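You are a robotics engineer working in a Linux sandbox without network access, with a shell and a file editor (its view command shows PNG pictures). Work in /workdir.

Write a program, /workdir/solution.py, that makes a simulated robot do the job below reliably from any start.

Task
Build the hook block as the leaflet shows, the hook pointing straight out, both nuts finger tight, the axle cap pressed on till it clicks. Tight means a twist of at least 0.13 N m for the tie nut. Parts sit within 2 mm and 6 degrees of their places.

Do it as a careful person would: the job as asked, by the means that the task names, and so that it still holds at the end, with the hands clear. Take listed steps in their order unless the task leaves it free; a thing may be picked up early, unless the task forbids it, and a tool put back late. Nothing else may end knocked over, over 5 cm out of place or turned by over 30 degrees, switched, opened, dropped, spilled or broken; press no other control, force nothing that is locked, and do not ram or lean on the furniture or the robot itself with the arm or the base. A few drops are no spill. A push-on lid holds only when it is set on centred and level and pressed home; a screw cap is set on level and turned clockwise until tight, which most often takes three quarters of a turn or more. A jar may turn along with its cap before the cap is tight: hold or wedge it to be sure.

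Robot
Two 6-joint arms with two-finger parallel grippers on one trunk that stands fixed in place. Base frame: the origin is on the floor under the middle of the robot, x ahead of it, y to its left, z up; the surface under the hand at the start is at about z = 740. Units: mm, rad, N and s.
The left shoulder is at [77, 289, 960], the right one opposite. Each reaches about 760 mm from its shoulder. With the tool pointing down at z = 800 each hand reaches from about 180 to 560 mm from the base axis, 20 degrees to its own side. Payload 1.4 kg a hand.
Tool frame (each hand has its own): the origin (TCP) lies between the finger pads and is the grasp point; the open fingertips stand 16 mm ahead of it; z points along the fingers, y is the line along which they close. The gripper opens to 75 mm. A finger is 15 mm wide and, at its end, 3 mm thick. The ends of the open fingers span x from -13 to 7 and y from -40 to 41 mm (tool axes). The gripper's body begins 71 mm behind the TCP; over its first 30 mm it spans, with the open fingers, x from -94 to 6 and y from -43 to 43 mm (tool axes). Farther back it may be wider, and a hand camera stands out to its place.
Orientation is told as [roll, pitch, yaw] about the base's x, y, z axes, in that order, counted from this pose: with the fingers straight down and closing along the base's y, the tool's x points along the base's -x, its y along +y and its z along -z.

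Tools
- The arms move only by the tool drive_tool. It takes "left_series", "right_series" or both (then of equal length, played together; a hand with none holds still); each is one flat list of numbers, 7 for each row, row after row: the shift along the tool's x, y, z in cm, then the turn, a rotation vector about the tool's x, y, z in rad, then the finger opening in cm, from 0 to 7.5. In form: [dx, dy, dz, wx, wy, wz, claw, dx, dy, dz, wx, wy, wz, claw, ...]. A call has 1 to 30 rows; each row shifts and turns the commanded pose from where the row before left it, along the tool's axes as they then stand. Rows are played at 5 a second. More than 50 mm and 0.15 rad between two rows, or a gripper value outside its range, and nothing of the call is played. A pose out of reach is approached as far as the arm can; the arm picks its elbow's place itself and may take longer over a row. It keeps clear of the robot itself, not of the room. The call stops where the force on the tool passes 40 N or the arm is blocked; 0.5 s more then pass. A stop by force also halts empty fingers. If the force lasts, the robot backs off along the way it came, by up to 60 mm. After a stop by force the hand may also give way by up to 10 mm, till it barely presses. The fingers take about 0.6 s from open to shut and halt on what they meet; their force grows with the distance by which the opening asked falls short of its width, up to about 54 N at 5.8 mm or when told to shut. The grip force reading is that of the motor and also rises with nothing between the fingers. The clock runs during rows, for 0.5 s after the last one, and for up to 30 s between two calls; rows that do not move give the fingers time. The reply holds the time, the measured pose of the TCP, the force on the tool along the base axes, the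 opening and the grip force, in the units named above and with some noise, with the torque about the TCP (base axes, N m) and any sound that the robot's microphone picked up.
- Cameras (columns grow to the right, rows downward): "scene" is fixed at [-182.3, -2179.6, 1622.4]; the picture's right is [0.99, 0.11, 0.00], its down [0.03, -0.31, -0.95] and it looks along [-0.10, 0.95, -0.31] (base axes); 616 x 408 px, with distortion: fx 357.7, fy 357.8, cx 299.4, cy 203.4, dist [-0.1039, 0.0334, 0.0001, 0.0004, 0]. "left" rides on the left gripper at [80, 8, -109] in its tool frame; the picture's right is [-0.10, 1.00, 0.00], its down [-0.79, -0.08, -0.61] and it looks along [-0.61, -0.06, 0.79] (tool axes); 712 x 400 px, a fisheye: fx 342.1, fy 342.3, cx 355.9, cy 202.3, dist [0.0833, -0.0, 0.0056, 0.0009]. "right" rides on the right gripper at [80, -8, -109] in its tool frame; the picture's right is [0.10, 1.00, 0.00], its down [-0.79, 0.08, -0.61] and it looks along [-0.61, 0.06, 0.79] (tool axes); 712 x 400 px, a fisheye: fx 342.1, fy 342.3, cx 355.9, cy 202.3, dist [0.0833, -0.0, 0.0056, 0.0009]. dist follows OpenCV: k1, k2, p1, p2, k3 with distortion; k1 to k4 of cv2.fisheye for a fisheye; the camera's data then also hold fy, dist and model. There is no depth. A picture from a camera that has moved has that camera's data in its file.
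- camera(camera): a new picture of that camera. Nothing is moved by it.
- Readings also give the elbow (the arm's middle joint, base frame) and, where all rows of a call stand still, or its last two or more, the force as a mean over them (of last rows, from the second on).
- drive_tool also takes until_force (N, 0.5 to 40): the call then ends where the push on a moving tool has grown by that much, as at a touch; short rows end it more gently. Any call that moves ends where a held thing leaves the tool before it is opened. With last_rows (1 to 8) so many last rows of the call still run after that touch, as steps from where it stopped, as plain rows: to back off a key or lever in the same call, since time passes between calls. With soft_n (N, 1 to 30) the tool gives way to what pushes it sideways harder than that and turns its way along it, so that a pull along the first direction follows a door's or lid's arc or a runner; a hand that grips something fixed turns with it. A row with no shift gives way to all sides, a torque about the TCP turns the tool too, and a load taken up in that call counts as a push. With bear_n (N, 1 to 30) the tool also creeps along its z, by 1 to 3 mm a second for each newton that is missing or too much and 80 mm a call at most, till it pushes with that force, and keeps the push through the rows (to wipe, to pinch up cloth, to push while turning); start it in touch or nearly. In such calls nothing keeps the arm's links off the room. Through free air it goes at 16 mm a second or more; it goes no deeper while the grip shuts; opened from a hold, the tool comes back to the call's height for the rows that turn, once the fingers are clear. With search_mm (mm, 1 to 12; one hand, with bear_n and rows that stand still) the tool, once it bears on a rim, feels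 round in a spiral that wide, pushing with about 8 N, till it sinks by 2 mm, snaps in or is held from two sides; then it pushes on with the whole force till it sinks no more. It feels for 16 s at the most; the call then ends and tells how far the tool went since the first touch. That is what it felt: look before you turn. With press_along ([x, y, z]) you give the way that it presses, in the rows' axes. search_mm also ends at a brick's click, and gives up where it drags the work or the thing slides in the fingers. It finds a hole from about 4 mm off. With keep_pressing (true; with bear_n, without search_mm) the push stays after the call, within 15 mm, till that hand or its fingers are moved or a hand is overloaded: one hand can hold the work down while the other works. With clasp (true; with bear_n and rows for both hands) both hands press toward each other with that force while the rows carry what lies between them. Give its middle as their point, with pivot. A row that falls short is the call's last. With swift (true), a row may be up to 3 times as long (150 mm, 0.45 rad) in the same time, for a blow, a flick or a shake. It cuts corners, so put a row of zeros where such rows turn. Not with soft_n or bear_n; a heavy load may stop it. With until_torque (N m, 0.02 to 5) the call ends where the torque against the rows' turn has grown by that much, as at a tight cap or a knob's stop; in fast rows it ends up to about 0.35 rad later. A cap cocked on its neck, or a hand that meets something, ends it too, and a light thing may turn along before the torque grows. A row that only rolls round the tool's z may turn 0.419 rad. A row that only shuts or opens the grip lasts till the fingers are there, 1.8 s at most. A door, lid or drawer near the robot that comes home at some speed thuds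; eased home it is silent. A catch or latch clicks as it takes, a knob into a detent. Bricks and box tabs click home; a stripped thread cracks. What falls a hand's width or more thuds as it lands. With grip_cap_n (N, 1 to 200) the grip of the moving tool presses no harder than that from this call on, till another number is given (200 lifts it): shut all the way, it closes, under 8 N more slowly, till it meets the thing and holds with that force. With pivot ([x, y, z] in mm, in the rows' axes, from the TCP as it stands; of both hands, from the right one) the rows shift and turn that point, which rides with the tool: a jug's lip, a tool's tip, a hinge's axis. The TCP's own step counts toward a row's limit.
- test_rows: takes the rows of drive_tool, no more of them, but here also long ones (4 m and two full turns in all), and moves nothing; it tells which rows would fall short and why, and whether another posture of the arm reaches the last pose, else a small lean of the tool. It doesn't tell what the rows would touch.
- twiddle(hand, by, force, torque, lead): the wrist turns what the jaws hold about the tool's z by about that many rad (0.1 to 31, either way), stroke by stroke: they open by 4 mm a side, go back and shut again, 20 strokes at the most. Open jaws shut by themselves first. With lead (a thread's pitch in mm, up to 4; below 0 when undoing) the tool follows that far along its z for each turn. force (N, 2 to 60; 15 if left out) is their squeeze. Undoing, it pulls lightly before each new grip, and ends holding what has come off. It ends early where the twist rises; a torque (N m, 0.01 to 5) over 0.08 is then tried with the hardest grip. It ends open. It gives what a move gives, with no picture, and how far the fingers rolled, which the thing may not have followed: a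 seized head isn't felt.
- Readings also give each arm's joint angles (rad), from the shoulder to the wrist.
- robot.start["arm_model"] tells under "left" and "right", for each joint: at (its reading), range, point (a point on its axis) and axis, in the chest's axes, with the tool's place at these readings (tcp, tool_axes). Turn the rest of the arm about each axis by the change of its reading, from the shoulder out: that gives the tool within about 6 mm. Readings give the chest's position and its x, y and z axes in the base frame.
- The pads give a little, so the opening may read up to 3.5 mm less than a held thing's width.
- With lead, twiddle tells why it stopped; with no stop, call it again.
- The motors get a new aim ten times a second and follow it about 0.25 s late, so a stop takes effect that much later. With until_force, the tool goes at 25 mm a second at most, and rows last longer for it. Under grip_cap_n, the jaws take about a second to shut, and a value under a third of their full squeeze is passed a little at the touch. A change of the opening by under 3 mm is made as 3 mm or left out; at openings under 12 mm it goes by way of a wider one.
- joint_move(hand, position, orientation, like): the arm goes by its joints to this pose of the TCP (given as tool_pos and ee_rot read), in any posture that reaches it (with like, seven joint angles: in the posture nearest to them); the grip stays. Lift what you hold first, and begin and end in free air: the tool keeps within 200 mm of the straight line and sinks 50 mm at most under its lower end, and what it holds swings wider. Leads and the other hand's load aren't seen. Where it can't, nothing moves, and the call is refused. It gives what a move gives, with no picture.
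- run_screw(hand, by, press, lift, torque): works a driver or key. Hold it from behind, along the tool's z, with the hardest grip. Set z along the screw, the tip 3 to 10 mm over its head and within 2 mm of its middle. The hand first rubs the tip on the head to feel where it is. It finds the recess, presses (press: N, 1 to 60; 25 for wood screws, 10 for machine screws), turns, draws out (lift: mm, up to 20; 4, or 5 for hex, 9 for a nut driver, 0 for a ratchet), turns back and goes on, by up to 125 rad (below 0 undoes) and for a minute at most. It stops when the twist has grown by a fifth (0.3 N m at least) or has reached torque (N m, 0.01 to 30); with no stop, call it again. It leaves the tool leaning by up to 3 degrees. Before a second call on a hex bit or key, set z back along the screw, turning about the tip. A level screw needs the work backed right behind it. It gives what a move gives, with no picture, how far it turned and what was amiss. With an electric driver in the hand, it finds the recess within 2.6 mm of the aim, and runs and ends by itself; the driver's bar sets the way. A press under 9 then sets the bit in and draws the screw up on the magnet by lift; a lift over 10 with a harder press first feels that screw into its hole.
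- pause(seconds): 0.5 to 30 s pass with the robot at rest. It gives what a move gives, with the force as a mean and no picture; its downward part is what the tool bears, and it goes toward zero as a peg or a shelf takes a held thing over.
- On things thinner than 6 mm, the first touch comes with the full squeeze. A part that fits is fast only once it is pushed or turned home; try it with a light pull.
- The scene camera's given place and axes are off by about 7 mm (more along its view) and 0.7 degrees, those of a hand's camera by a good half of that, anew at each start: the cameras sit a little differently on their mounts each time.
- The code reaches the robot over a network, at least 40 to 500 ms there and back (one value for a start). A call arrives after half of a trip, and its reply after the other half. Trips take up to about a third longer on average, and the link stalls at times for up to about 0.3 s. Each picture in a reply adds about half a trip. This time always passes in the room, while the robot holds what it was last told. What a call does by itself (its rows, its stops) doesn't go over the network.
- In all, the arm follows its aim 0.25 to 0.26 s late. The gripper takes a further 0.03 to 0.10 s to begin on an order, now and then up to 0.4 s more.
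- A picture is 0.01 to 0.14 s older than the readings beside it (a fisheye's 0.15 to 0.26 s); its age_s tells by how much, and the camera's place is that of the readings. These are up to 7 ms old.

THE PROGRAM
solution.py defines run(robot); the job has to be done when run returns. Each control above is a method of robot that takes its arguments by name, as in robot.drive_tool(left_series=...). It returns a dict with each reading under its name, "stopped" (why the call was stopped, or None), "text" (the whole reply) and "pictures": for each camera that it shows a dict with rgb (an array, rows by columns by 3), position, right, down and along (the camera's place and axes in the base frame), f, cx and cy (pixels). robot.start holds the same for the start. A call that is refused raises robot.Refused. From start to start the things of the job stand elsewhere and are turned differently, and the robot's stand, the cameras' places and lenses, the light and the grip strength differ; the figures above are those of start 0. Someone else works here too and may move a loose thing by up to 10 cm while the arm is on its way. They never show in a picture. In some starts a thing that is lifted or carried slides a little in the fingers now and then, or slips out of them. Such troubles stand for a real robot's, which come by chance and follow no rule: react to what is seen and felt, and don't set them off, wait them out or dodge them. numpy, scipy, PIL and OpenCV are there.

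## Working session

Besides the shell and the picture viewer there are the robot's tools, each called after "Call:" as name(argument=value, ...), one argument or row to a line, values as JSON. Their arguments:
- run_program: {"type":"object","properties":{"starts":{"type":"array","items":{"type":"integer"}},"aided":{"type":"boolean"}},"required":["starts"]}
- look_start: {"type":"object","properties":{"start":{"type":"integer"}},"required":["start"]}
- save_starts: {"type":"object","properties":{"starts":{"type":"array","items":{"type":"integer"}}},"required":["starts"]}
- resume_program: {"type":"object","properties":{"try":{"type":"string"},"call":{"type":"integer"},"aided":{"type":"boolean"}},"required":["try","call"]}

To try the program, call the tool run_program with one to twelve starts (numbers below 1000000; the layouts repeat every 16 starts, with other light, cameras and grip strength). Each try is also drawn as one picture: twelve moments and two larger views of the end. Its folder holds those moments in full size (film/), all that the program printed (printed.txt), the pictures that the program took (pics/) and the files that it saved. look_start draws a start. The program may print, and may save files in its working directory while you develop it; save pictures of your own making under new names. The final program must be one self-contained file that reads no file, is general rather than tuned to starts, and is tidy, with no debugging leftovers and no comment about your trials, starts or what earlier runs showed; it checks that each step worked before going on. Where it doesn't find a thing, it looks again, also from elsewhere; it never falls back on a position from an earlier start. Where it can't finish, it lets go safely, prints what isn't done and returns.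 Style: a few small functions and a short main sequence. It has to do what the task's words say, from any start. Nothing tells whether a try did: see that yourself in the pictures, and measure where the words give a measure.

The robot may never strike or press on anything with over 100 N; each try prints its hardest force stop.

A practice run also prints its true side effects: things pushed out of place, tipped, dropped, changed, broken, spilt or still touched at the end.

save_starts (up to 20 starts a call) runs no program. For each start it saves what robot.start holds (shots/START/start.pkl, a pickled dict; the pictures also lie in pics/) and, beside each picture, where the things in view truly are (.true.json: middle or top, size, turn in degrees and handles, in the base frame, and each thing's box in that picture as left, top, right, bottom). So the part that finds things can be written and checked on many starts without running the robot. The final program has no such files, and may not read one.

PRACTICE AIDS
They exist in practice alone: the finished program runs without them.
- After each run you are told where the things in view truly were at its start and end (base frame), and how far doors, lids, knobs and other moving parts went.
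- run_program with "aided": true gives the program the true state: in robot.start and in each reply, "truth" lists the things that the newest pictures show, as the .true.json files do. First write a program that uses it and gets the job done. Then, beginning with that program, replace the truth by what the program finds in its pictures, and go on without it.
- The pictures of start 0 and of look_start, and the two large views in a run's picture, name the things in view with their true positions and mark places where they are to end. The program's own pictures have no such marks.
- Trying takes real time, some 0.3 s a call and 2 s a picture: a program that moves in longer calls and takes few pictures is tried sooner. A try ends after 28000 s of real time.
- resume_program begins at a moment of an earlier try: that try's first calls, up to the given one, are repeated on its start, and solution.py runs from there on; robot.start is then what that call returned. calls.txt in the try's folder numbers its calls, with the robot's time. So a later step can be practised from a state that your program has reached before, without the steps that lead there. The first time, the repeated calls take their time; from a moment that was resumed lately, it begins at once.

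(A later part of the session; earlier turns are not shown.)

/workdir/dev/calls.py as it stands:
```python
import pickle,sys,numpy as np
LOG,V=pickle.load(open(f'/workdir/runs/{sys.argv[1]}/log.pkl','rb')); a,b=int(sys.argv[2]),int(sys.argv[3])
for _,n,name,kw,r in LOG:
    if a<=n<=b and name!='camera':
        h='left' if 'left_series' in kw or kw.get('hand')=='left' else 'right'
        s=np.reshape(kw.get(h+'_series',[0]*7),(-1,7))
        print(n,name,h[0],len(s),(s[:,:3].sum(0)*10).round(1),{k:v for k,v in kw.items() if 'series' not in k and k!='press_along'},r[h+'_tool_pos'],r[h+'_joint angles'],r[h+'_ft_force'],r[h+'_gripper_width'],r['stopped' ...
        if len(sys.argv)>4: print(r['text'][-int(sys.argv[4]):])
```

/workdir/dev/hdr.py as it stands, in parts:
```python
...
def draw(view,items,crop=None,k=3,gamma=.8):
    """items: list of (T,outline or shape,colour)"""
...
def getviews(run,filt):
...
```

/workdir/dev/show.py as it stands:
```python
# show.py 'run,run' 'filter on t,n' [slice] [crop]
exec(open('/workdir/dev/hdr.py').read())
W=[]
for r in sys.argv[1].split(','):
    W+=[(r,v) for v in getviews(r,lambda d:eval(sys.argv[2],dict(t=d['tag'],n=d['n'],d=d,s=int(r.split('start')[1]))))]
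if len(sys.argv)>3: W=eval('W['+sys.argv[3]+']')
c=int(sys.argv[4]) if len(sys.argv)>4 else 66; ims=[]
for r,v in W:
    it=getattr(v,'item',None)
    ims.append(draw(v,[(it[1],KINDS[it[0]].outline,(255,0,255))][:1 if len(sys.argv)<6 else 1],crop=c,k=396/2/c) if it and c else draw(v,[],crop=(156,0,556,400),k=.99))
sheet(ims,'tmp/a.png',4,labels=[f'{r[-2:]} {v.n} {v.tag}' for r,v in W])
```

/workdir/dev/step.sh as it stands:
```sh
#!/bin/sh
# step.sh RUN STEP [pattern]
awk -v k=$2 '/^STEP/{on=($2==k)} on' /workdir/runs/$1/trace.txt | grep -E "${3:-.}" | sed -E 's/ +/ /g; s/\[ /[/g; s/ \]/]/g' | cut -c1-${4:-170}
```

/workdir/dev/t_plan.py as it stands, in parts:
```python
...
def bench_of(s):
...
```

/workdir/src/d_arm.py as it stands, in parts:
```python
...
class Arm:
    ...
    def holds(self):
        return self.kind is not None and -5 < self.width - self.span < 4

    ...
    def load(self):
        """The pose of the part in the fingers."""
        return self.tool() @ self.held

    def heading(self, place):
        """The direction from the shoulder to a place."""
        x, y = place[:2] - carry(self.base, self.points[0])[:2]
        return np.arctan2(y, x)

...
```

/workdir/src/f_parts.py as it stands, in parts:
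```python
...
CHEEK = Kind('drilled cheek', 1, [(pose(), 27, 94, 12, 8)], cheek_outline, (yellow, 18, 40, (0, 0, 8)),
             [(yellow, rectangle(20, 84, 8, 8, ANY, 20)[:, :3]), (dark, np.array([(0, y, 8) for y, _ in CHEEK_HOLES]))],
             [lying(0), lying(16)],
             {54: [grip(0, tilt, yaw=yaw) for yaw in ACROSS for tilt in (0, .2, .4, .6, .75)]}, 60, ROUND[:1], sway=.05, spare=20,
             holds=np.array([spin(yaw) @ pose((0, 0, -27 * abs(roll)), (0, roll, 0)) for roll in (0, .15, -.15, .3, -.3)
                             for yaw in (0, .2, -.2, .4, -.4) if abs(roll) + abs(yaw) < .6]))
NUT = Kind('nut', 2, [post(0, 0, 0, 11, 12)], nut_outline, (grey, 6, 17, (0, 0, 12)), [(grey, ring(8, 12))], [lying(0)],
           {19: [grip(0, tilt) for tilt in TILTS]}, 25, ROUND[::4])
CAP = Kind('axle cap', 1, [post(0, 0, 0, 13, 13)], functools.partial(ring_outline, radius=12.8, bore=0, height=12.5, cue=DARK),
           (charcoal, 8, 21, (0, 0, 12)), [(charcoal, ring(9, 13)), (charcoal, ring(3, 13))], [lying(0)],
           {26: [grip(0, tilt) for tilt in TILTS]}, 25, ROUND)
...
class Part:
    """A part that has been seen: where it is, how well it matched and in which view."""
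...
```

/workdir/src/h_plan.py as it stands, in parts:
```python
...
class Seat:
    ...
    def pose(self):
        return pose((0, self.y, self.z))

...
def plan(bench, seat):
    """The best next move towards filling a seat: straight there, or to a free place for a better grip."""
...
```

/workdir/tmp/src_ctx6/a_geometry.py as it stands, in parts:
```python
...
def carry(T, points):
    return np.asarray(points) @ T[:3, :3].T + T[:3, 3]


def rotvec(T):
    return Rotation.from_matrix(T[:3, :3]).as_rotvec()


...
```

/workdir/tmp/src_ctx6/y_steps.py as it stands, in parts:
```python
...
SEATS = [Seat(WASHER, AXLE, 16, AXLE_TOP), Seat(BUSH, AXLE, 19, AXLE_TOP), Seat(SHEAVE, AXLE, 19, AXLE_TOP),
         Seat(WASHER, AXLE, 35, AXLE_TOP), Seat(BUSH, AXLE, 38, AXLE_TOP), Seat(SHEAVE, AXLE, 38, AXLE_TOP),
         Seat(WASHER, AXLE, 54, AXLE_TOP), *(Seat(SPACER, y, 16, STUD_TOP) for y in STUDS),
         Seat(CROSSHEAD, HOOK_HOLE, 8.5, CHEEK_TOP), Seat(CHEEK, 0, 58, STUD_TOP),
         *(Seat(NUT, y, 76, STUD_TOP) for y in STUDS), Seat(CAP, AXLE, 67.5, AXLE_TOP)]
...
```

View /workdir/tmp/a.png

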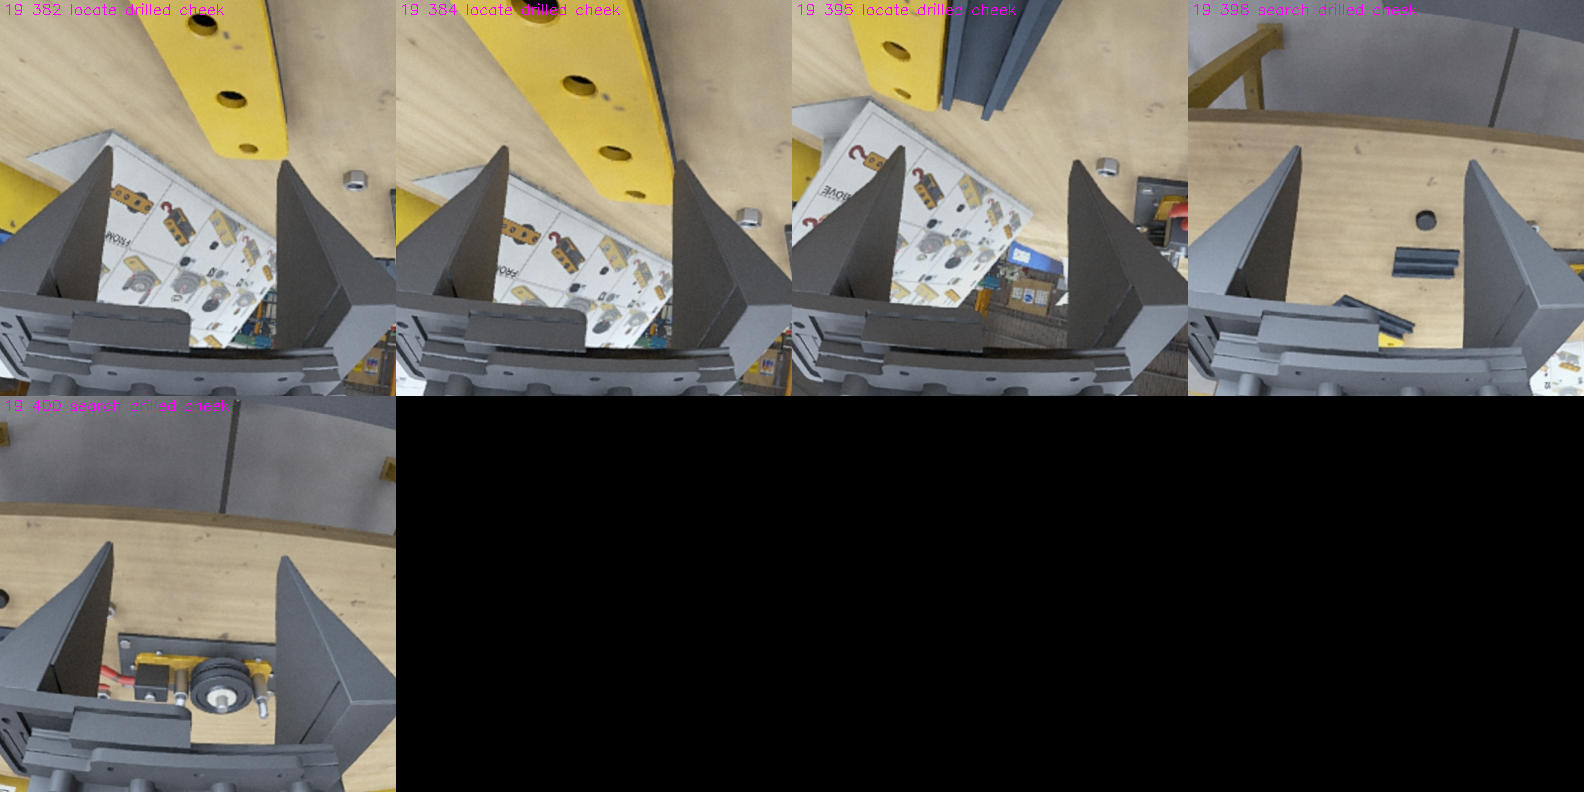

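```bash
cd /workdir && cat > tmp/t3.py <<'E'
exec(open('/workdir/dev/t_plan.py').read().split("def one")[0])
for s in range(1,17):
    b=bench_of(s); b.built=[Part(x.kind,x.pose()) for x in SEATS[:10]]; b.loose=[p for p in b.loose if p.kind in (CHEEK,NUT,CAP)]
    p=[p for p in b.loose if p.kind is CHEEK][0]; m=plan(b,SEATS[10]); a=m.arm
    h=np.argmin([norm(H@CHEEK.grips[m.grip]-m.reach) for H in CHEEK.holds]); H=CHEEK.holds[h]
    sh=carry(a.base,a.points[0]); d=norm((p.T[:3,3]-sh)[:2]); ax=(rotvec(p.T)[2]-a.heading(p.T[:3,3])+np.pi/2)%np.pi-np.pi/2
    print(s,a.side,'base',carry(inv(a.base),p.T[:3,3]).round(),'dist %.0f'%d,'off-tangent %.0f'%np.degrees(ax),'cost %.1f'%m.cost,'hold',rotvec(H).round(2),'tilt %.2f'%np.arccos(-CHEEK.grips[m.grip][2,2]),m.seats)
E
python3 tmp/t3.py; python3 - <<'E'
import json
for t in json.load(open('/workdir/shots/3/pics/000_scene.true.json')) if False else []: print(t)
import glob
f=glob.glob('/workdir/shots/3/**/*.true.json',recursive=True); print(f)
for g in f:
    d=json.load(open(g))
    for t in (d if isinstance(d,list) else d.get('things',[])):
        if 'rest' in str(t.get('name')): print(t)
E
```

```text
1 right base [ 479. -304.  756.] dist 419 off-tangent -17 cost 3.9 hold [0. 0. 0.] tilt 0.00 True
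2 right base [ 520. -446.  756.] dist 483 off-tangent 34 cost 6.3 hold [ 0.   0.  -0.2] tilt 0.00 True
3 right base [ 640. -394.  756.] dist 587 off-tangent -5 cost 10.6 hold [-0.03 -0.15 -0.4 ] tilt 0.60 True
4 right base [ 577. -379.  756.] dist 523 off-tangent 11 cost 5.2 hold [0. 0. 0.] tilt 0.00 True
5 right base [ 504. -359.  756.] dist 448 off-tangent -10 cost 4.4 hold [0. 0. 0.] tilt 0.20 True
6 right base [ 466. -373.  756.] dist 412 off-tangent -4 cost 3.8 hold [0. 0. 0.] tilt 0.00 True
7 right base [ 540. -374.  756.] dist 486 off-tangent -2 cost 4.7 hold [0. 0. 0.] tilt 0.20 True
8 right base [ 575. -394.  756.] dist 524 off-tangent -3 cost 5.6 hold [ 0.   -0.15  0.  ] tilt 0.20 True
9 right base [ 551. -417.  756.] dist 505 off-tangent 16 cost 4.1 hold [0. 0. 0.] tilt 0.00 True
10 right base [ 424. -386.  756.] dist 374 off-tangent 20 cost 4.0 hold [0. 0. 0.] tilt 0.00 True
11 right base [ 560. -388.  756.] dist 507 off-tangent 30 cost 5.4 hold [0. 0. 0.] tilt 0.00 True
12 right base [ 567. -382.  756.] dist 513 off-tangent 5 cost 5.0 hold [ 0.   -0.15  0.  ] tilt 0.00 True
13 right base [ 583. -361.  756.] dist 527 off-tangent 25 cost 11.2 hold [-0.03 -0.15 -0.4 ] tilt 0.40 True
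14 right base [ 589. -311.  756.] dist 529 off-tangent -4 cost 5.8 hold [ 0.   -0.15  0.  ] tilt 0.20 True
15 right base [ 420. -524.  756.] dist 424 off-tangent 29 cost 4.3 hold [0. 0. 0.] tilt 0.00 True
16 right base [ 531. -431.  756.] dist 489 off-tangent 41 cost 6.0 hold [ 0.   -0.15  0.  ] tilt 0.00 True
['/workdir/shots/3/pics/000_scene.true.json', '/workdir/shots/3/pics/000_right.true.json', '/workdir/shots/3/pics/000_left.true.json']
{'name': 'long washer rest', 'centre': [600.0, 190.0, 748.0], 'size': [200.0, 50.0, 16.0], 'yaw': -90.0, 'tilt': 0, 'foot_top_z': [740.0, 756.0]}
{'name': 'hook rest', 'centre': [500.0, -340.0, 748.0], 'size': [90.0, 60.0, 16.0], 'yaw': -90.0, 'tilt': 0, 'foot_top_z': [740.0, 756.0], 'box': [462, 245, 473, 252]}
{'name': 'long washer rest', 'centre': [600.0, 190.0, 748.0], 'size': [200.0, 50.0, 16.0], 'yaw': -90.0, 'tilt': 0, 'foot_top_z': [740.0, 756.0], 'box': [607, 261, 681, 289]}
{'name': 'hook rest', 'centre': [500.0, -340.0, 748.0], 'size': [90.0, 60.0, 16.0], 'yaw': -90.0, 'tilt': 0, 'foot_top_z': [740.0, 756.0], 'box': [397, 216, 443, 251]}
{'name': 'long washer rest', 'centre': [600.0, 190.0, 748.0], 'size': [200.0, 50.0, 16.0], 'yaw': -90.0, 'tilt': 0, 'foot_top_z': [740.0, 756.0], 'box': [359, 242, 460, 272]}
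{'name': 'hook rest', 'centre': [500.0, -340.0, 748.0], 'size': [90.0, 60.0, 16.0], 'yaw': -90.0, 'tilt': 0, 'foot_top_z': [740.0, 756.0], 'box': [44, 189, 105, 225]}
```

```bash
cd /workdir && grep -h "cheek rest" -r tmp/truth_all.txt | head -3; python3 - <<'E'
exec(open('/workdir/dev/hdr.py').read())
for v in getviews('034_start19',lambda d:d['n']==395):
    print([t for t in v.truth if 'rest' in t['name'] or 'cheek' in t['name']])
    cv2.imwrite('tmp/a.png',draw(v,[],crop=(150,0,500,170),k=4,gamma=.6)[...,::-1])
E
sh dev/step.sh 034_start24 10 | head -14
```

```text
[{'name': 'drilled cheek', 'centre': [684.0, -430.0, 747.0], 'size': [188.0, 54.0, 8.0], 'yaw': -123.0, 'tilt': 7, 'foot_top_z': [740.0, 755.0]}, {'name': 'cheek rest', 'centre': [646.0, -403.0, 748.0], 'size': [150.0, 50.0, 16.0], 'yaw': -122.0, 'tilt': 0, 'foot_top_z': [740.0, 756.0]}, {'name': 'hook rest', 'centre': [500.0, -340.0, 748.0], 'size': [90.0, 60.0, 16.0], 'yaw': -90.0, 'tilt': 0, 'foot_top_z': [740.0, 756.0]}, {'name': 'studded cheek', 'centre': [515.0, -79.0, 786.0], 'size': [188.0, 54.0, 75.0], 'yaw': -90.0, 'tilt': 0, 'foot_top_z': [748.0, 823.0]}]
STEP 10 drilled cheek ['331112', '331112']
 plan right 5.3 at [87. -332. 16.] tilts 0.25 0.20 goal [0. 0. 68.] seats
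 locate #337 [86.9 -332.5 16.1] true-est [1.1 0.4 -0.1] tilt 0/0
 locate #339 [87. -332.1 15.4] true-est [1. 0.1 0.6] tilt 0/0
 jaws0 #345 tip [88.8 -329.2 12.5] load [91.8 -334.1 -14.3] F [0.7, -1.3, 1.2] w 53.5 
 shift[0 0 30] #347 tip [81.9 -327.8 35.] load [81. -328.8 35.8] F [0.7, -0.5, -6.8] w 53.5 
 took #346 0.49 off [-1.2 -0.9 -0.4 -1.2 0.4 -1.1] w 53.5 true-est [-7.4 -0.9 23.8] tilt 2/8
 watch #349 jig 0.00 [0. 0. 0.] at [0.7 -0.7 104.1] lean [2.3 0.1] moved [-3 0 1 0 0 0] true-est [-0.8 -0.3 0.9] tilt 8/2
 watch #354 jig 0.78 [-0.4 0.1 -0.2] at [-0.8 -0.6 85.1] lean [0.7 0.1] moved [-3 0 1 0 0 0] true-est [0.7 -1.4 0.9] tilt 5/1
 watch #357 jig 0.77 [0.1 -0. 0.1] at [0.2 -0.3 86.4] lean [-0.3 -0.1] moved [-3 0 1 0 0 0] true-est [-0.2 -1.7 1.6] tilt 5/0
 stir0.7 #358 tip [1.2 1. 79.1] load [0.8 -0.4 80.2] F [-0.1, 1.1, -4.8] w 53.5 
 shift[0 0 -4] #359 tip [1.2 1.3 76.1] load [0.7 -0. 77.2] F [0.9, 0.9, -3.7] w 53.5 
 watch #360 jig 0.77 [-0.3 0.2 -0.1] at [0.3 0.1 77.] lean [-0.1 -0.4] moved [-3 0 1 0 0 0] true-est [-0.3 -1.1 2.] tilt 5/0
 shift[0. 0. -9.] #361 tip [0.4 1.7 67.] load [0. 0.3 68.] F [-3.6, -1.3, -4.5] w 53.5 
```

View /workdir/tmp/a.png

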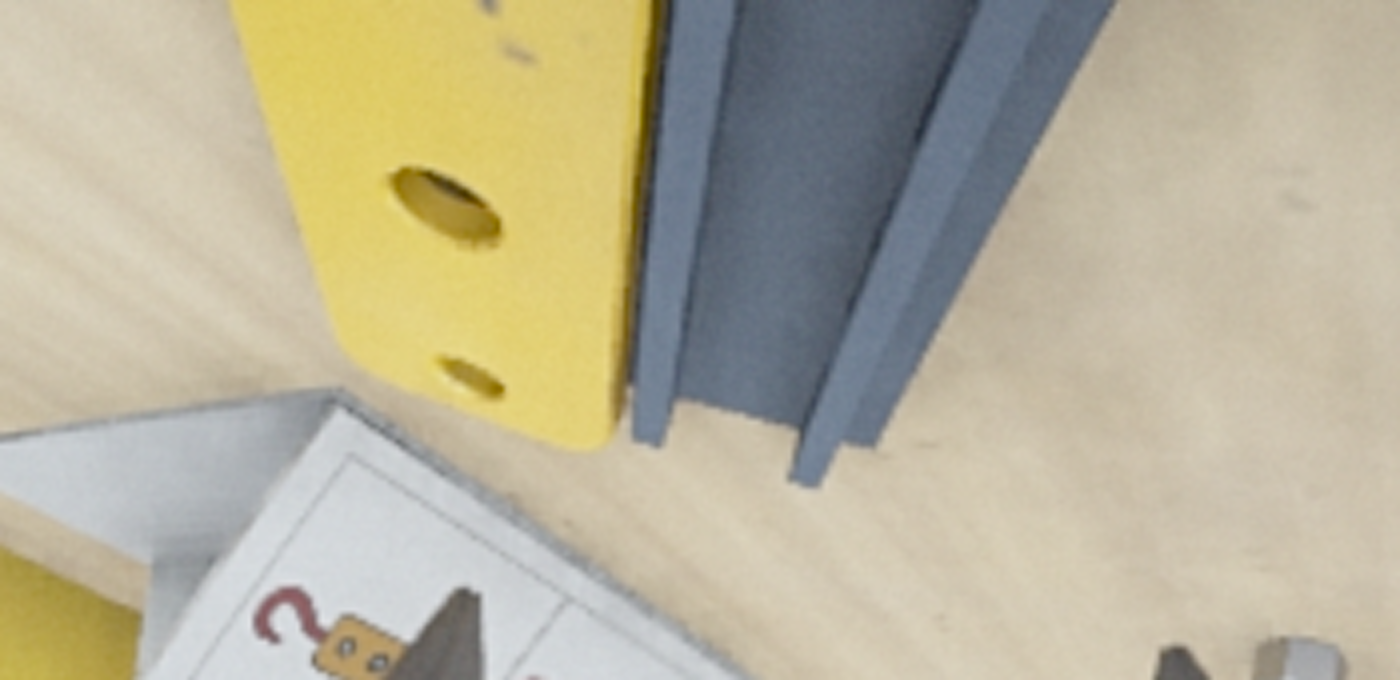

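```bash
cd /workdir && python3 dev/show.py 034_start20 '360<n<392' : 0; python3 - <<'E'
exec(open('/workdir/dev/hdr.py').read())
for v in getviews('034_start20',lambda d:360<d['n']<392):
    print(v.n,[(t['centre'],t['yaw'],t['tilt'],t['foot_top_z']) for t in v.truth if 'crossh' in t['name']])
E
python3 dev/calls.py 034_start20 369 378 | cut -c1-200; sh dev/step.sh 033_start4 9 "plan|locate|press|jaws"
```

```text
362 [([360.0, -215.0, 761.0], 79.0, 90, [725.0, 796.0])]
364 [([360.0, -215.0, 761.0], 79.0, 90, [725.0, 796.0])]
368 [([360.0, -215.0, 761.0], 79.0, 90, [725.0, 796.0])]
378 [([248.0, -138.0, 747.0], -179.0, 90, [697.0, 797.0])]
381 [([248.0, -138.0, 747.0], -179.0, 90, [697.0, 797.0])]
383 [([248.0, -138.0, 747.0], -179.0, 90, [697.0, 797.0])]
385 [([248.0, -138.0, 747.0], -179.0, 90, [697.0, 797.0])]
387 [([248.0, -138.0, 747.0], -179.0, 90, [697.0, 797.0])]
389 [([248.0, -138.0, 747.0], -179.0, 90, [697.0, 797.0])]
391 [([248.0, -138.0, 747.0], -179.0, 90, [697.0, 797.0])]
369 drive_tool r 6 [ -1.    2.1 -30.1] {} [351.6, -256.8, 809.3] [0.087, 0.412, 0.0, 2.042, 0.646, 1.518, 0.194] [0.7, 0.0, -6.4] 43.7  
370 drive_tool r 24 [-51.8  98.8 -11. ] {} [313.7, -129.2, 829.2] [0.667, 0.435, 0.0, 1.916, 0.867, 1.484, -0.995] [0.3, -0.1, -4.1] 43.7  
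371 drive_tool r 8 [ 4.7 -2.4 41.4] {} [311.0, -134.3, 787.5] [0.661, 0.534, 0.0, 1.969, 0.742, 1.492, -0.997] [-0.2, 0.8, -5.0] 43.7  
372 drive_tool r 6 [0. 0. 0.] {'bear_n': 3} [310.7, -134.5, 785.1] [0.661, 0.541, 0.0, 1.97, 0.737, 1.492, -0.997] [1.5, 1.4, 2.0] 43.7  
373 drive_tool r 3 [0. 0. 0.] {} [305.3, -138.0, 786.0] [0.663, 0.545, 0.0, 1.965, 0.768, 1.491, -0.997] [-1.3, -1.5, 1.1] 57.8  
374 drive_tool r 9 [  0.4  10.9 -72.4] {} [306.4, -137.7, 858.2] [0.663, 0.4, 0.0, 1.852, 1.026, 1.494, -0.997] [0.5, 0.7, -1.7] 57.8  
375 drive_tool r 20 [ 329.2 -104.9 -104.6] {} [209.4, -444.6, 962.7] [-0.627, -0.129, 0.0, 2.014, 1.241, 1.59, -0.635] [1.4, -1.8, -0.1] 57.8  
376 drive_tool l 30 [-413.4 -429.9  314.9] {} [307.0, -124.1, 834.8] [0.904, 0.628, 0.0, 1.719, 0.199, 1.045, -0.408] [1.7, -3.6, 0.4] 74.7  
377 drive_tool l 2 [0. 0. 0.] {} [306.5, -123.6, 834.1] [0.904, 0.628, 0.0, 1.719, 0.199, 1.045, -0.408] [-0.3, 0.1, 1.8] 74.7  
 plan right 22.7 at [-141. -170. 18.] tilts 0.10 0.15 goal [-174. 84. 18.] RELAY
 locate #364 [-140.8 -170. 18.8] true-est [1. -0.2 0.2] tilt 90/90
 locate #366 [-140.8 -170.4 19.4] true-est [0.9 0.2 -0.2] tilt 90/90
 jaws0 #371 tip [-114.7 -175.5 25.7] load [-133.2 -170.9 13.8] F [-0.2, -0.7, 0.0] w 43.7 
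 press3 #379 tip [-161. 61.1 27.6] load [-173.8 84.9 21.1] F [1.1, 0.4, 1.1] w 43.7 
 jaws58.0 #380 tip [-157.2 66.5 29.2] load [-169.8 90.4 22.9] F [-1.3, -2.3, 0.3] w 57.8 
 plan right 14.7 at [-174. 84. 18.] tilts 0.78 0.83 goal [-114. -57. 1.] RELAY
 locate #384 [-172.6 82.6 19.1] true-est [0.1 0.5 -0.2] tilt 90/90
 locate #386 [-172.4 82.7 19.] true-est [-0.1 0.7 -0.1] tilt 90/90
 jaws0 #392 tip [-156.2 52.2 23.8] load [-146.9 40.5 0.4] F [0.4, 0.0, -0.2] w 43.8 
 press3 #402 tip [-120.8 -61.6 37.7] load [-116.3 -53.1 4.4] F [-0.8, -0.5, -1.2] w 43.8 
 jaws58.0 #403 tip [-122.3 -58.9 44.2] load [-118.4 -49.3 11.1] F [1.3, -1.5, -1.1] w 57.8 
 plan right 3.5 at [-114. -57. 1.] tilts 0.25 0.00 goal [0. -69. 8.] seats
 locate #406 [-115.1 -54.3 2.5] true-est [0.5 0.1 -0.4] tilt 14/15
 locate #408 [-115.4 -54. 2.9] true-est [0.9 -0.5 -0.7] tilt 14/15
 jaws0 #412 tip [-128. -60.7 25.] load [-103.2 -48.4 4.1] F [-2.9, 0.0, 2.6] w 31.8 
 jaws46.0 #425 tip [0.9 -80.5 35.7] load [1.3 -72.5 10.4] F [-0.7, -0.3, -0.8] w 45.8 
```

View /workdir/tmp/a.png

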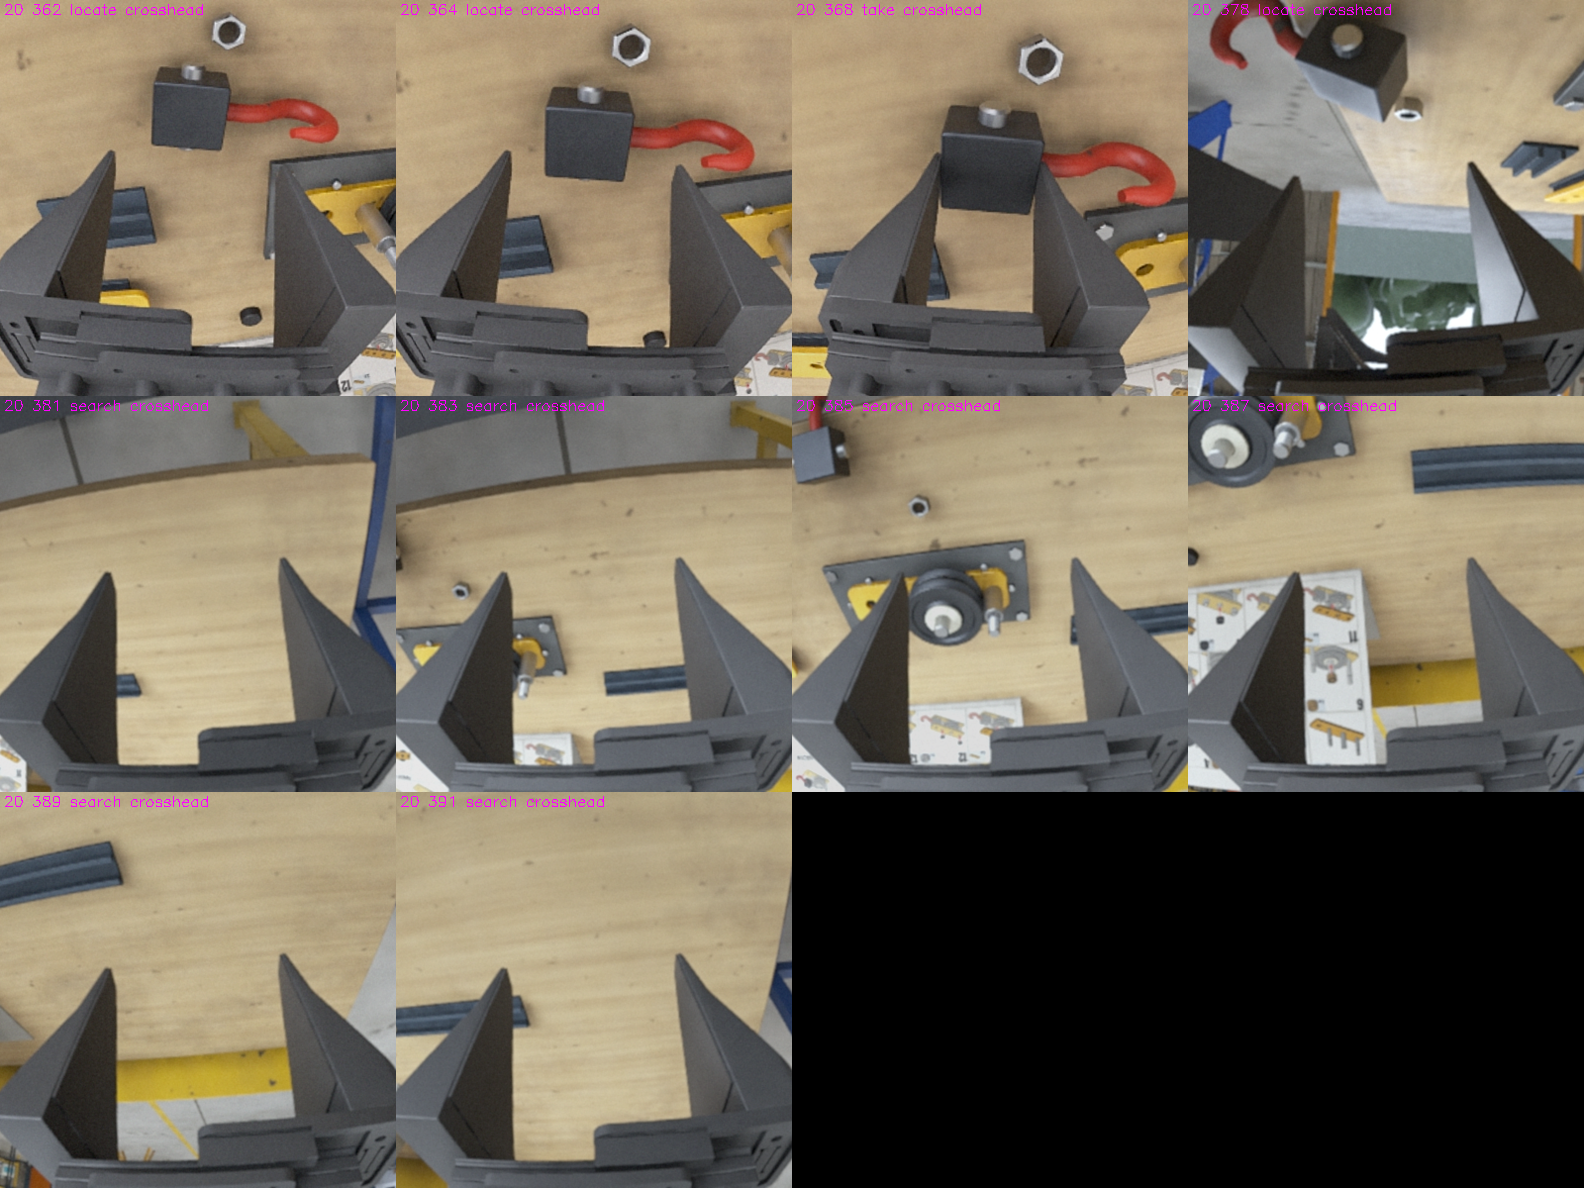

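```bash
cd /workdir && sh dev/step.sh 034_start27 9 "plan|took|watch|TROUBLE|press|EVENT" 175; sh dev/step.sh 034_start27 10 "plan|took|watch|TROUBLE|press|EVENT|insp" 175;  python3 dev/calls.py 034_start27 451 456 | cut -c1-220; python3 dev/calls.py 034_start27 283 286 | cut -c1-220; python3 - <<'E'
import pickle
L,_=pickle.load(open('/workdir/runs/034_start27/log.pkl','rb'))
for c in L:
    if c[1] in (285,): print(c[4]['text'][:900])
E
```

```text
 plan right 6.0 at [-131. -52. 2.] tilts 0.06 0.25 goal [0. -69. 9.] seats
 took #380 0.57 off [-0.4 0. -0.1 0.3 -0.3 -0.2] w 31.8 true-est [1. -2.1 24.1] tilt 15/13
 watch #384 jig 0.78 [0.2 -0.6 -0.3] at [0.2 -56.2 50.1] lean [-0.9 -19.9] moved [0 -19 1 -6 0 -11] SLID true-est [-0.3 1.4 -2.4] tilt 17/20
TROUBLE the crosshead lies badly in the fingers
 press3 #388 tip [-130.6 -42.4 31.5] load [-116.6 -18.6 10.] F [2.5, 2.2, 0.7] w 31.8 
 plan right 3.8 at [-117. -14. 1.] tilts 0.00 0.25 goal [0. -69. 9.] seats
 took #401 0.59 off [0.2 0. 0. -1. -0.4 -0.5] w 31.8 true-est [1.9 2.6 25.7] tilt 15/14
 watch #404 jig 0.45 [0.1 0.2 -0.3] at [1.6 -61.6 36.5] lean [0.9 -14.6] moved [-1 -14 0 -3 0 -3] SLID true-est [0.4 4.3 -6.5] tilt 6/15
TROUBLE the crosshead lies badly in the fingers
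 press3 #408 tip [-128.7 -39.1 33.6] load [-114.7 -15.1 12.2] F [1.3, 0.7, 0.6] w 31.8 
 plan right 3.8 at [-117. -14. 1.] tilts 0.00 0.25 goal [0. -69. 9.] seats
 took #421 0.61 off [0.1 0.3 0.2 0.7 -0.3 -0.2] w 31.8 true-est [0.8 2.3 24.9] tilt 15/15
 watch #424 jig 0.71 [0.2 1.4 -0.2] at [-0.4 -63.6 34.3] lean [0.4 -1.6] moved [0 0 0 0 0 0] true-est [0.3 0.3 -1.2] tilt 2/2
 watch #429 jig 0.76 [-0. 0.1 -0.3] at [0.2 -69.1 19.5] lean [0. -0.] moved [0 0 0 0 0 0] true-est [0.7 0.1 -1.5] tilt 0/0
 watch #432 jig 0.76 [0.1 0.1 -0.1] at [0.7 -69. 9.9] lean [0.1 0.] moved [0 0 0 0 0 0] true-est [0.2 1. -0.9] tilt 0/0
 plan right 5.6 at [119. -274. 16.] tilts 0.00 0.00 goal [0. 0. 58.] seats
 took #448 0.79 off [-0.1 -0.1 -0.7 -1.1 0.1 0.6] w 53.8 true-est [-5. 2.5 20.5] tilt 1/0
 watch #451 jig 0.75 [-0.2 0.1 -0.2] at [0.9 1.8 101.3] lean [0.6 -0.6] moved [-1 0 0 0 0 0] true-est [0.1 1.3 -0.3] tilt 1/1
EVENT #454 None stopped in row 4 (right hand): the held thing left the tool; the comma
TROUBLE the arm was stopped
 inspect #457 0.39 [0.1 0.1 -0.1] lean [0.9 0.2] yaw 0.1 true-est [1. 0. 0.] tilt 0/0
452 drive_tool r 4 [ 1.6  1.8 14.7] {} [417.8, -125.4, 847.1] [0.564, 0.613, 0.0, 1.56, 0.925, 1.606, -1.04] [2.2, 0.2, -4.2] 53.8  
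453 drive_tool r 4 [-0.3  0.2  0.2] {} [417.5, -126.1, 848.0] [0.56, 0.607, 0.0, 1.566, 0.923, 1.599, -1.038] [0.8, -0.2, -4.4] 53.8  
454 drive_tool r 4 [-0.6  0.   0.6] {} [417.9, -126.3, 849.7] [0.564, 0.609, 0.0, 1.553, 0.935, 1.609, -1.033] [-1.0, -0.5, 1.2] 0.0 stopped in row 4 (right hand): the held thing left the tool; the commanded pose is now 
455 drive_tool r 5 [  0.5  -1.6 -30. ] {} [416.6, -127.4, 877.7] [0.562, 0.572, 0.0, 1.499, 1.03, 1.609, -1.033] [1.4, 0.4, -1.9] 0.0  
456 drive_tool r 19 [10.4 21.8 -4.2] {} [402.7, -124.8, 883.6] [0.463, 0.475, 0.0, 1.604, 0.894, 1.651, 0.41] [0.6, 1.1, 1.8] 74.8  
283 drive_tool r 7 [0. 0. 0.] {'grip_cap_n': 40} [519.5, -249.4, 779.9] [0.211, 0.866, 0.0, 1.407, 0.834, 1.588, -1.667] [-2.7, -0.2, 0.4] 19.0  
285 drive_tool r 6 [  0.8  -1.  -30. ] {} [519.6, -249.0, 809.3] [0.213, 0.819, 0.0, 1.363, 0.925, 1.588, -1.665] [3.8, 1.2, -0.6] 0.0 stopped in row 6 (right hand): the held thing left the tool; the commanded pose is no
286 drive_tool r 12 [-108.3   78.7  -76.9] {} [417.8, -154.1, 883.6] [0.496, 0.518, 0.0, 1.553, 1.031, 1.587, -1.122] [0.6, 0.1, 0.9] 0.0  
time: 563.1
left_tool_pos: [223.8, 488.7, 964.4]
left_ee_rot: [0.063, -0.014, -0.005]
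left_ft_force: [-0.7, -1.6, -0.4]
left_mean force: [0.0, 0.27, -0.11]
left_wrist_torque: [0.04, 0.04, 0.03]
left_gripper_width: 75.0
left_finger_force: 0.0
left_joint angles: [-0.714, -0.012, 0.0, 1.899, 1.203, 1.609, -0.719]
left_elbow: [72.9, 311.0, 1224.1]
right_tool_pos: [519.6, -249.0, 809.3]
right_ee_rot: [-0.031, 0.021, 1.878]
right_ft_force: [3.8, 1.2, -0.6]
right_mean force: [1.15, 0.26, -1.34]
right_wrist_torque: [0.0, 0.04, 0.03]
right_gripper_width: 0.0
right_finger_force: 41.9
right_joint angles: [0.213, 0.819, 0.0, 1.363, 0.925, 1.588, -1.665]
right_elbow: [268.1, -255.1, 1140.0]
right joints allow a turn about the tool's z of: [3.84, -0.349]
chest position: [0.0, -0.1, 959.9]
chest axes: [[1.0, 0.0, 0.0], [0.0, 1.0, 0.0], [0.0, 0.0, 1.0]]
stopped in row 6 (right hand): the held thing left
```

```bash
cd /workdir && python3 - <<'E'
import os,re
r='runs/034_start27'
T={int(l.split()[0]):float(l.split()[1]) for l in open(r+'/calls.txt') if l.split()[0].isdigit()}
last=None
for l in open(r+'/trace.txt'):
    if l.startswith('CHECK'):
        k,n=int(l.split()[1]),int(l.split()[3]); t=os.path.getmtime(f'{r}/bench_{k}.pkl')
        if last: print(k-1,'sim %.0f'%(T[n]-last[0]),'real %.0f'%(t-last[1]),'calls',n-last[2])
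        else: print('survey sim',T[n])
        last=T[n],t,n
E
ls -l --time-style=full-iso runs/034_start27/pics | awk '{print $7,$9}' | grep png | tail -52 | head -30 | cut -c1-8,19- | tr '\n' ' '; sed -n 520,545p runs/034_start27/calls.txt | tr '\n' ';'; sh dev/step.sh 034_start27 11 twist | head -4;  sh dev/step.sh 034_start24 12 twist | head -3; nproc
```

```text
survey sim 79.7
0 sim 94 real 122 calls 39
1 sim 52 real 83 calls 30
2 sim 60 real 82 calls 37
3 sim 60 real 97 calls 34
4 sim 57 real 76 calls 29
5 sim 74 real 174 calls 35
6 sim 62 real 104 calls 31
7 sim 127 real 132 calls 68
8 sim 56 real 53 calls 27
9 sim 126 real 159 calls 69
10 sim 36 real 37 calls 20
11 sim 356 real 1349 calls 162
12 sim 365 real 1455 calls 169
13 sim 66 real 139 calls 34
00:00:00 549_right.png 00:00:00 557_right.png 00:00:00 566_right.png 00:00:00 573_right.png 00:00:00 580_right.png 00:00:00 588_right.png 00:00:00 596_right.png 00:00:00 602_right.png 00:00:00 608_right.png 00:00:00 616_right.png 00:00:00 622_right.png 00:00:00 629_right.png 00:00:00 635_right.png 00:00:00 642_right.png 00:00:00 650_right.png 00:00:00 656_right.png 00:00:00 662_right.png 00:00:00 669_right.png 00:00:00 677_right.png 00:00:00 680_right.png 00:00:00 688_right.png 00:00:00 692_right.png 00:00:00 697_right.png 00:00:00 700_right.png 00:00:00 706_right.png 00:00:00 711_right.png 00:00:00 718_right.png 00:00:00 727_right.png 00:00:00 735_right.png 00:00:00 743_right.png 520 1015.4 s drive_tool;521 1016.8 s drive_tool;522 1016.9 s camera;523 1019.6 s drive_tool;524 1023.6 s drive_tool;525 1025.0 s drive_tool;526 1029.3 s drive_tool;527 1030.6 s drive_tool;528 1032.0 s drive_tool;529 1032.1 s camera;530 1035.0 s drive_tool;531 1039.0 s drive_tool;532 1040.4 s drive_tool;533 1044.6 s drive_tool;534 1046.0 s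 drive_tool;535 1047.4 s drive_tool;536 1047.5 s camera;537 1050.4 s drive_tool;538 1054.4 s drive_tool;539 1055.7 s drive_tool;540 1060.0 s drive_tool;541 1061.4 s drive_tool;542 1062.8 s drive_tool;543 1064.1 s drive_tool;544 1064.2 s camera;545 1066.9 s drive_tool; twist #494 2.09/2.09 z 75.4 right tilt 0.00 q6 0.30 [5.0, 2.3, 6.8] 18.6 true-est [0. 0. 0.6] tilt 0/0
 twist #502 2.08/2.09 z 75.0 right tilt 0.01 q6 0.30 [1.0, 1.9, 8.0] 18.5 true-est [0. 0. -0.] tilt 0/0
 twist #510 2.09/2.09 z 74.3 right tilt 0.00 q6 0.28 [4.1, 2.3, 5.2] 18.6 true-est [0. 0. 0.7] tilt 0/0
 twist #517 2.09/2.09 z 73.7 right tilt 0.00 q6 0.28 [0.1, 0.1, 2.2] 18.5 true-est [0. 0. 0.3] tilt 0/0
 twist #580 1.04/1.05 z 75.7 right tilt 0.40 q6 0.55 [2.6, 2.5, 3.9] 18.5 true-est [0. 0. 0.3] tilt 0/0
 twist #588 1.04/1.05 z 75.8 right tilt 0.41 q6 0.56 [4.1, 2.2, 3.7] 18.5 true-est [0. 0. 0.2] tilt 0/0
 twist #596 1.04/1.05 z 75.4 right tilt 0.41 q6 0.53 [-4.3, -3.3, 3.0] 18.5 true-est [0. 0. 0.6] tilt 0/0
2
```

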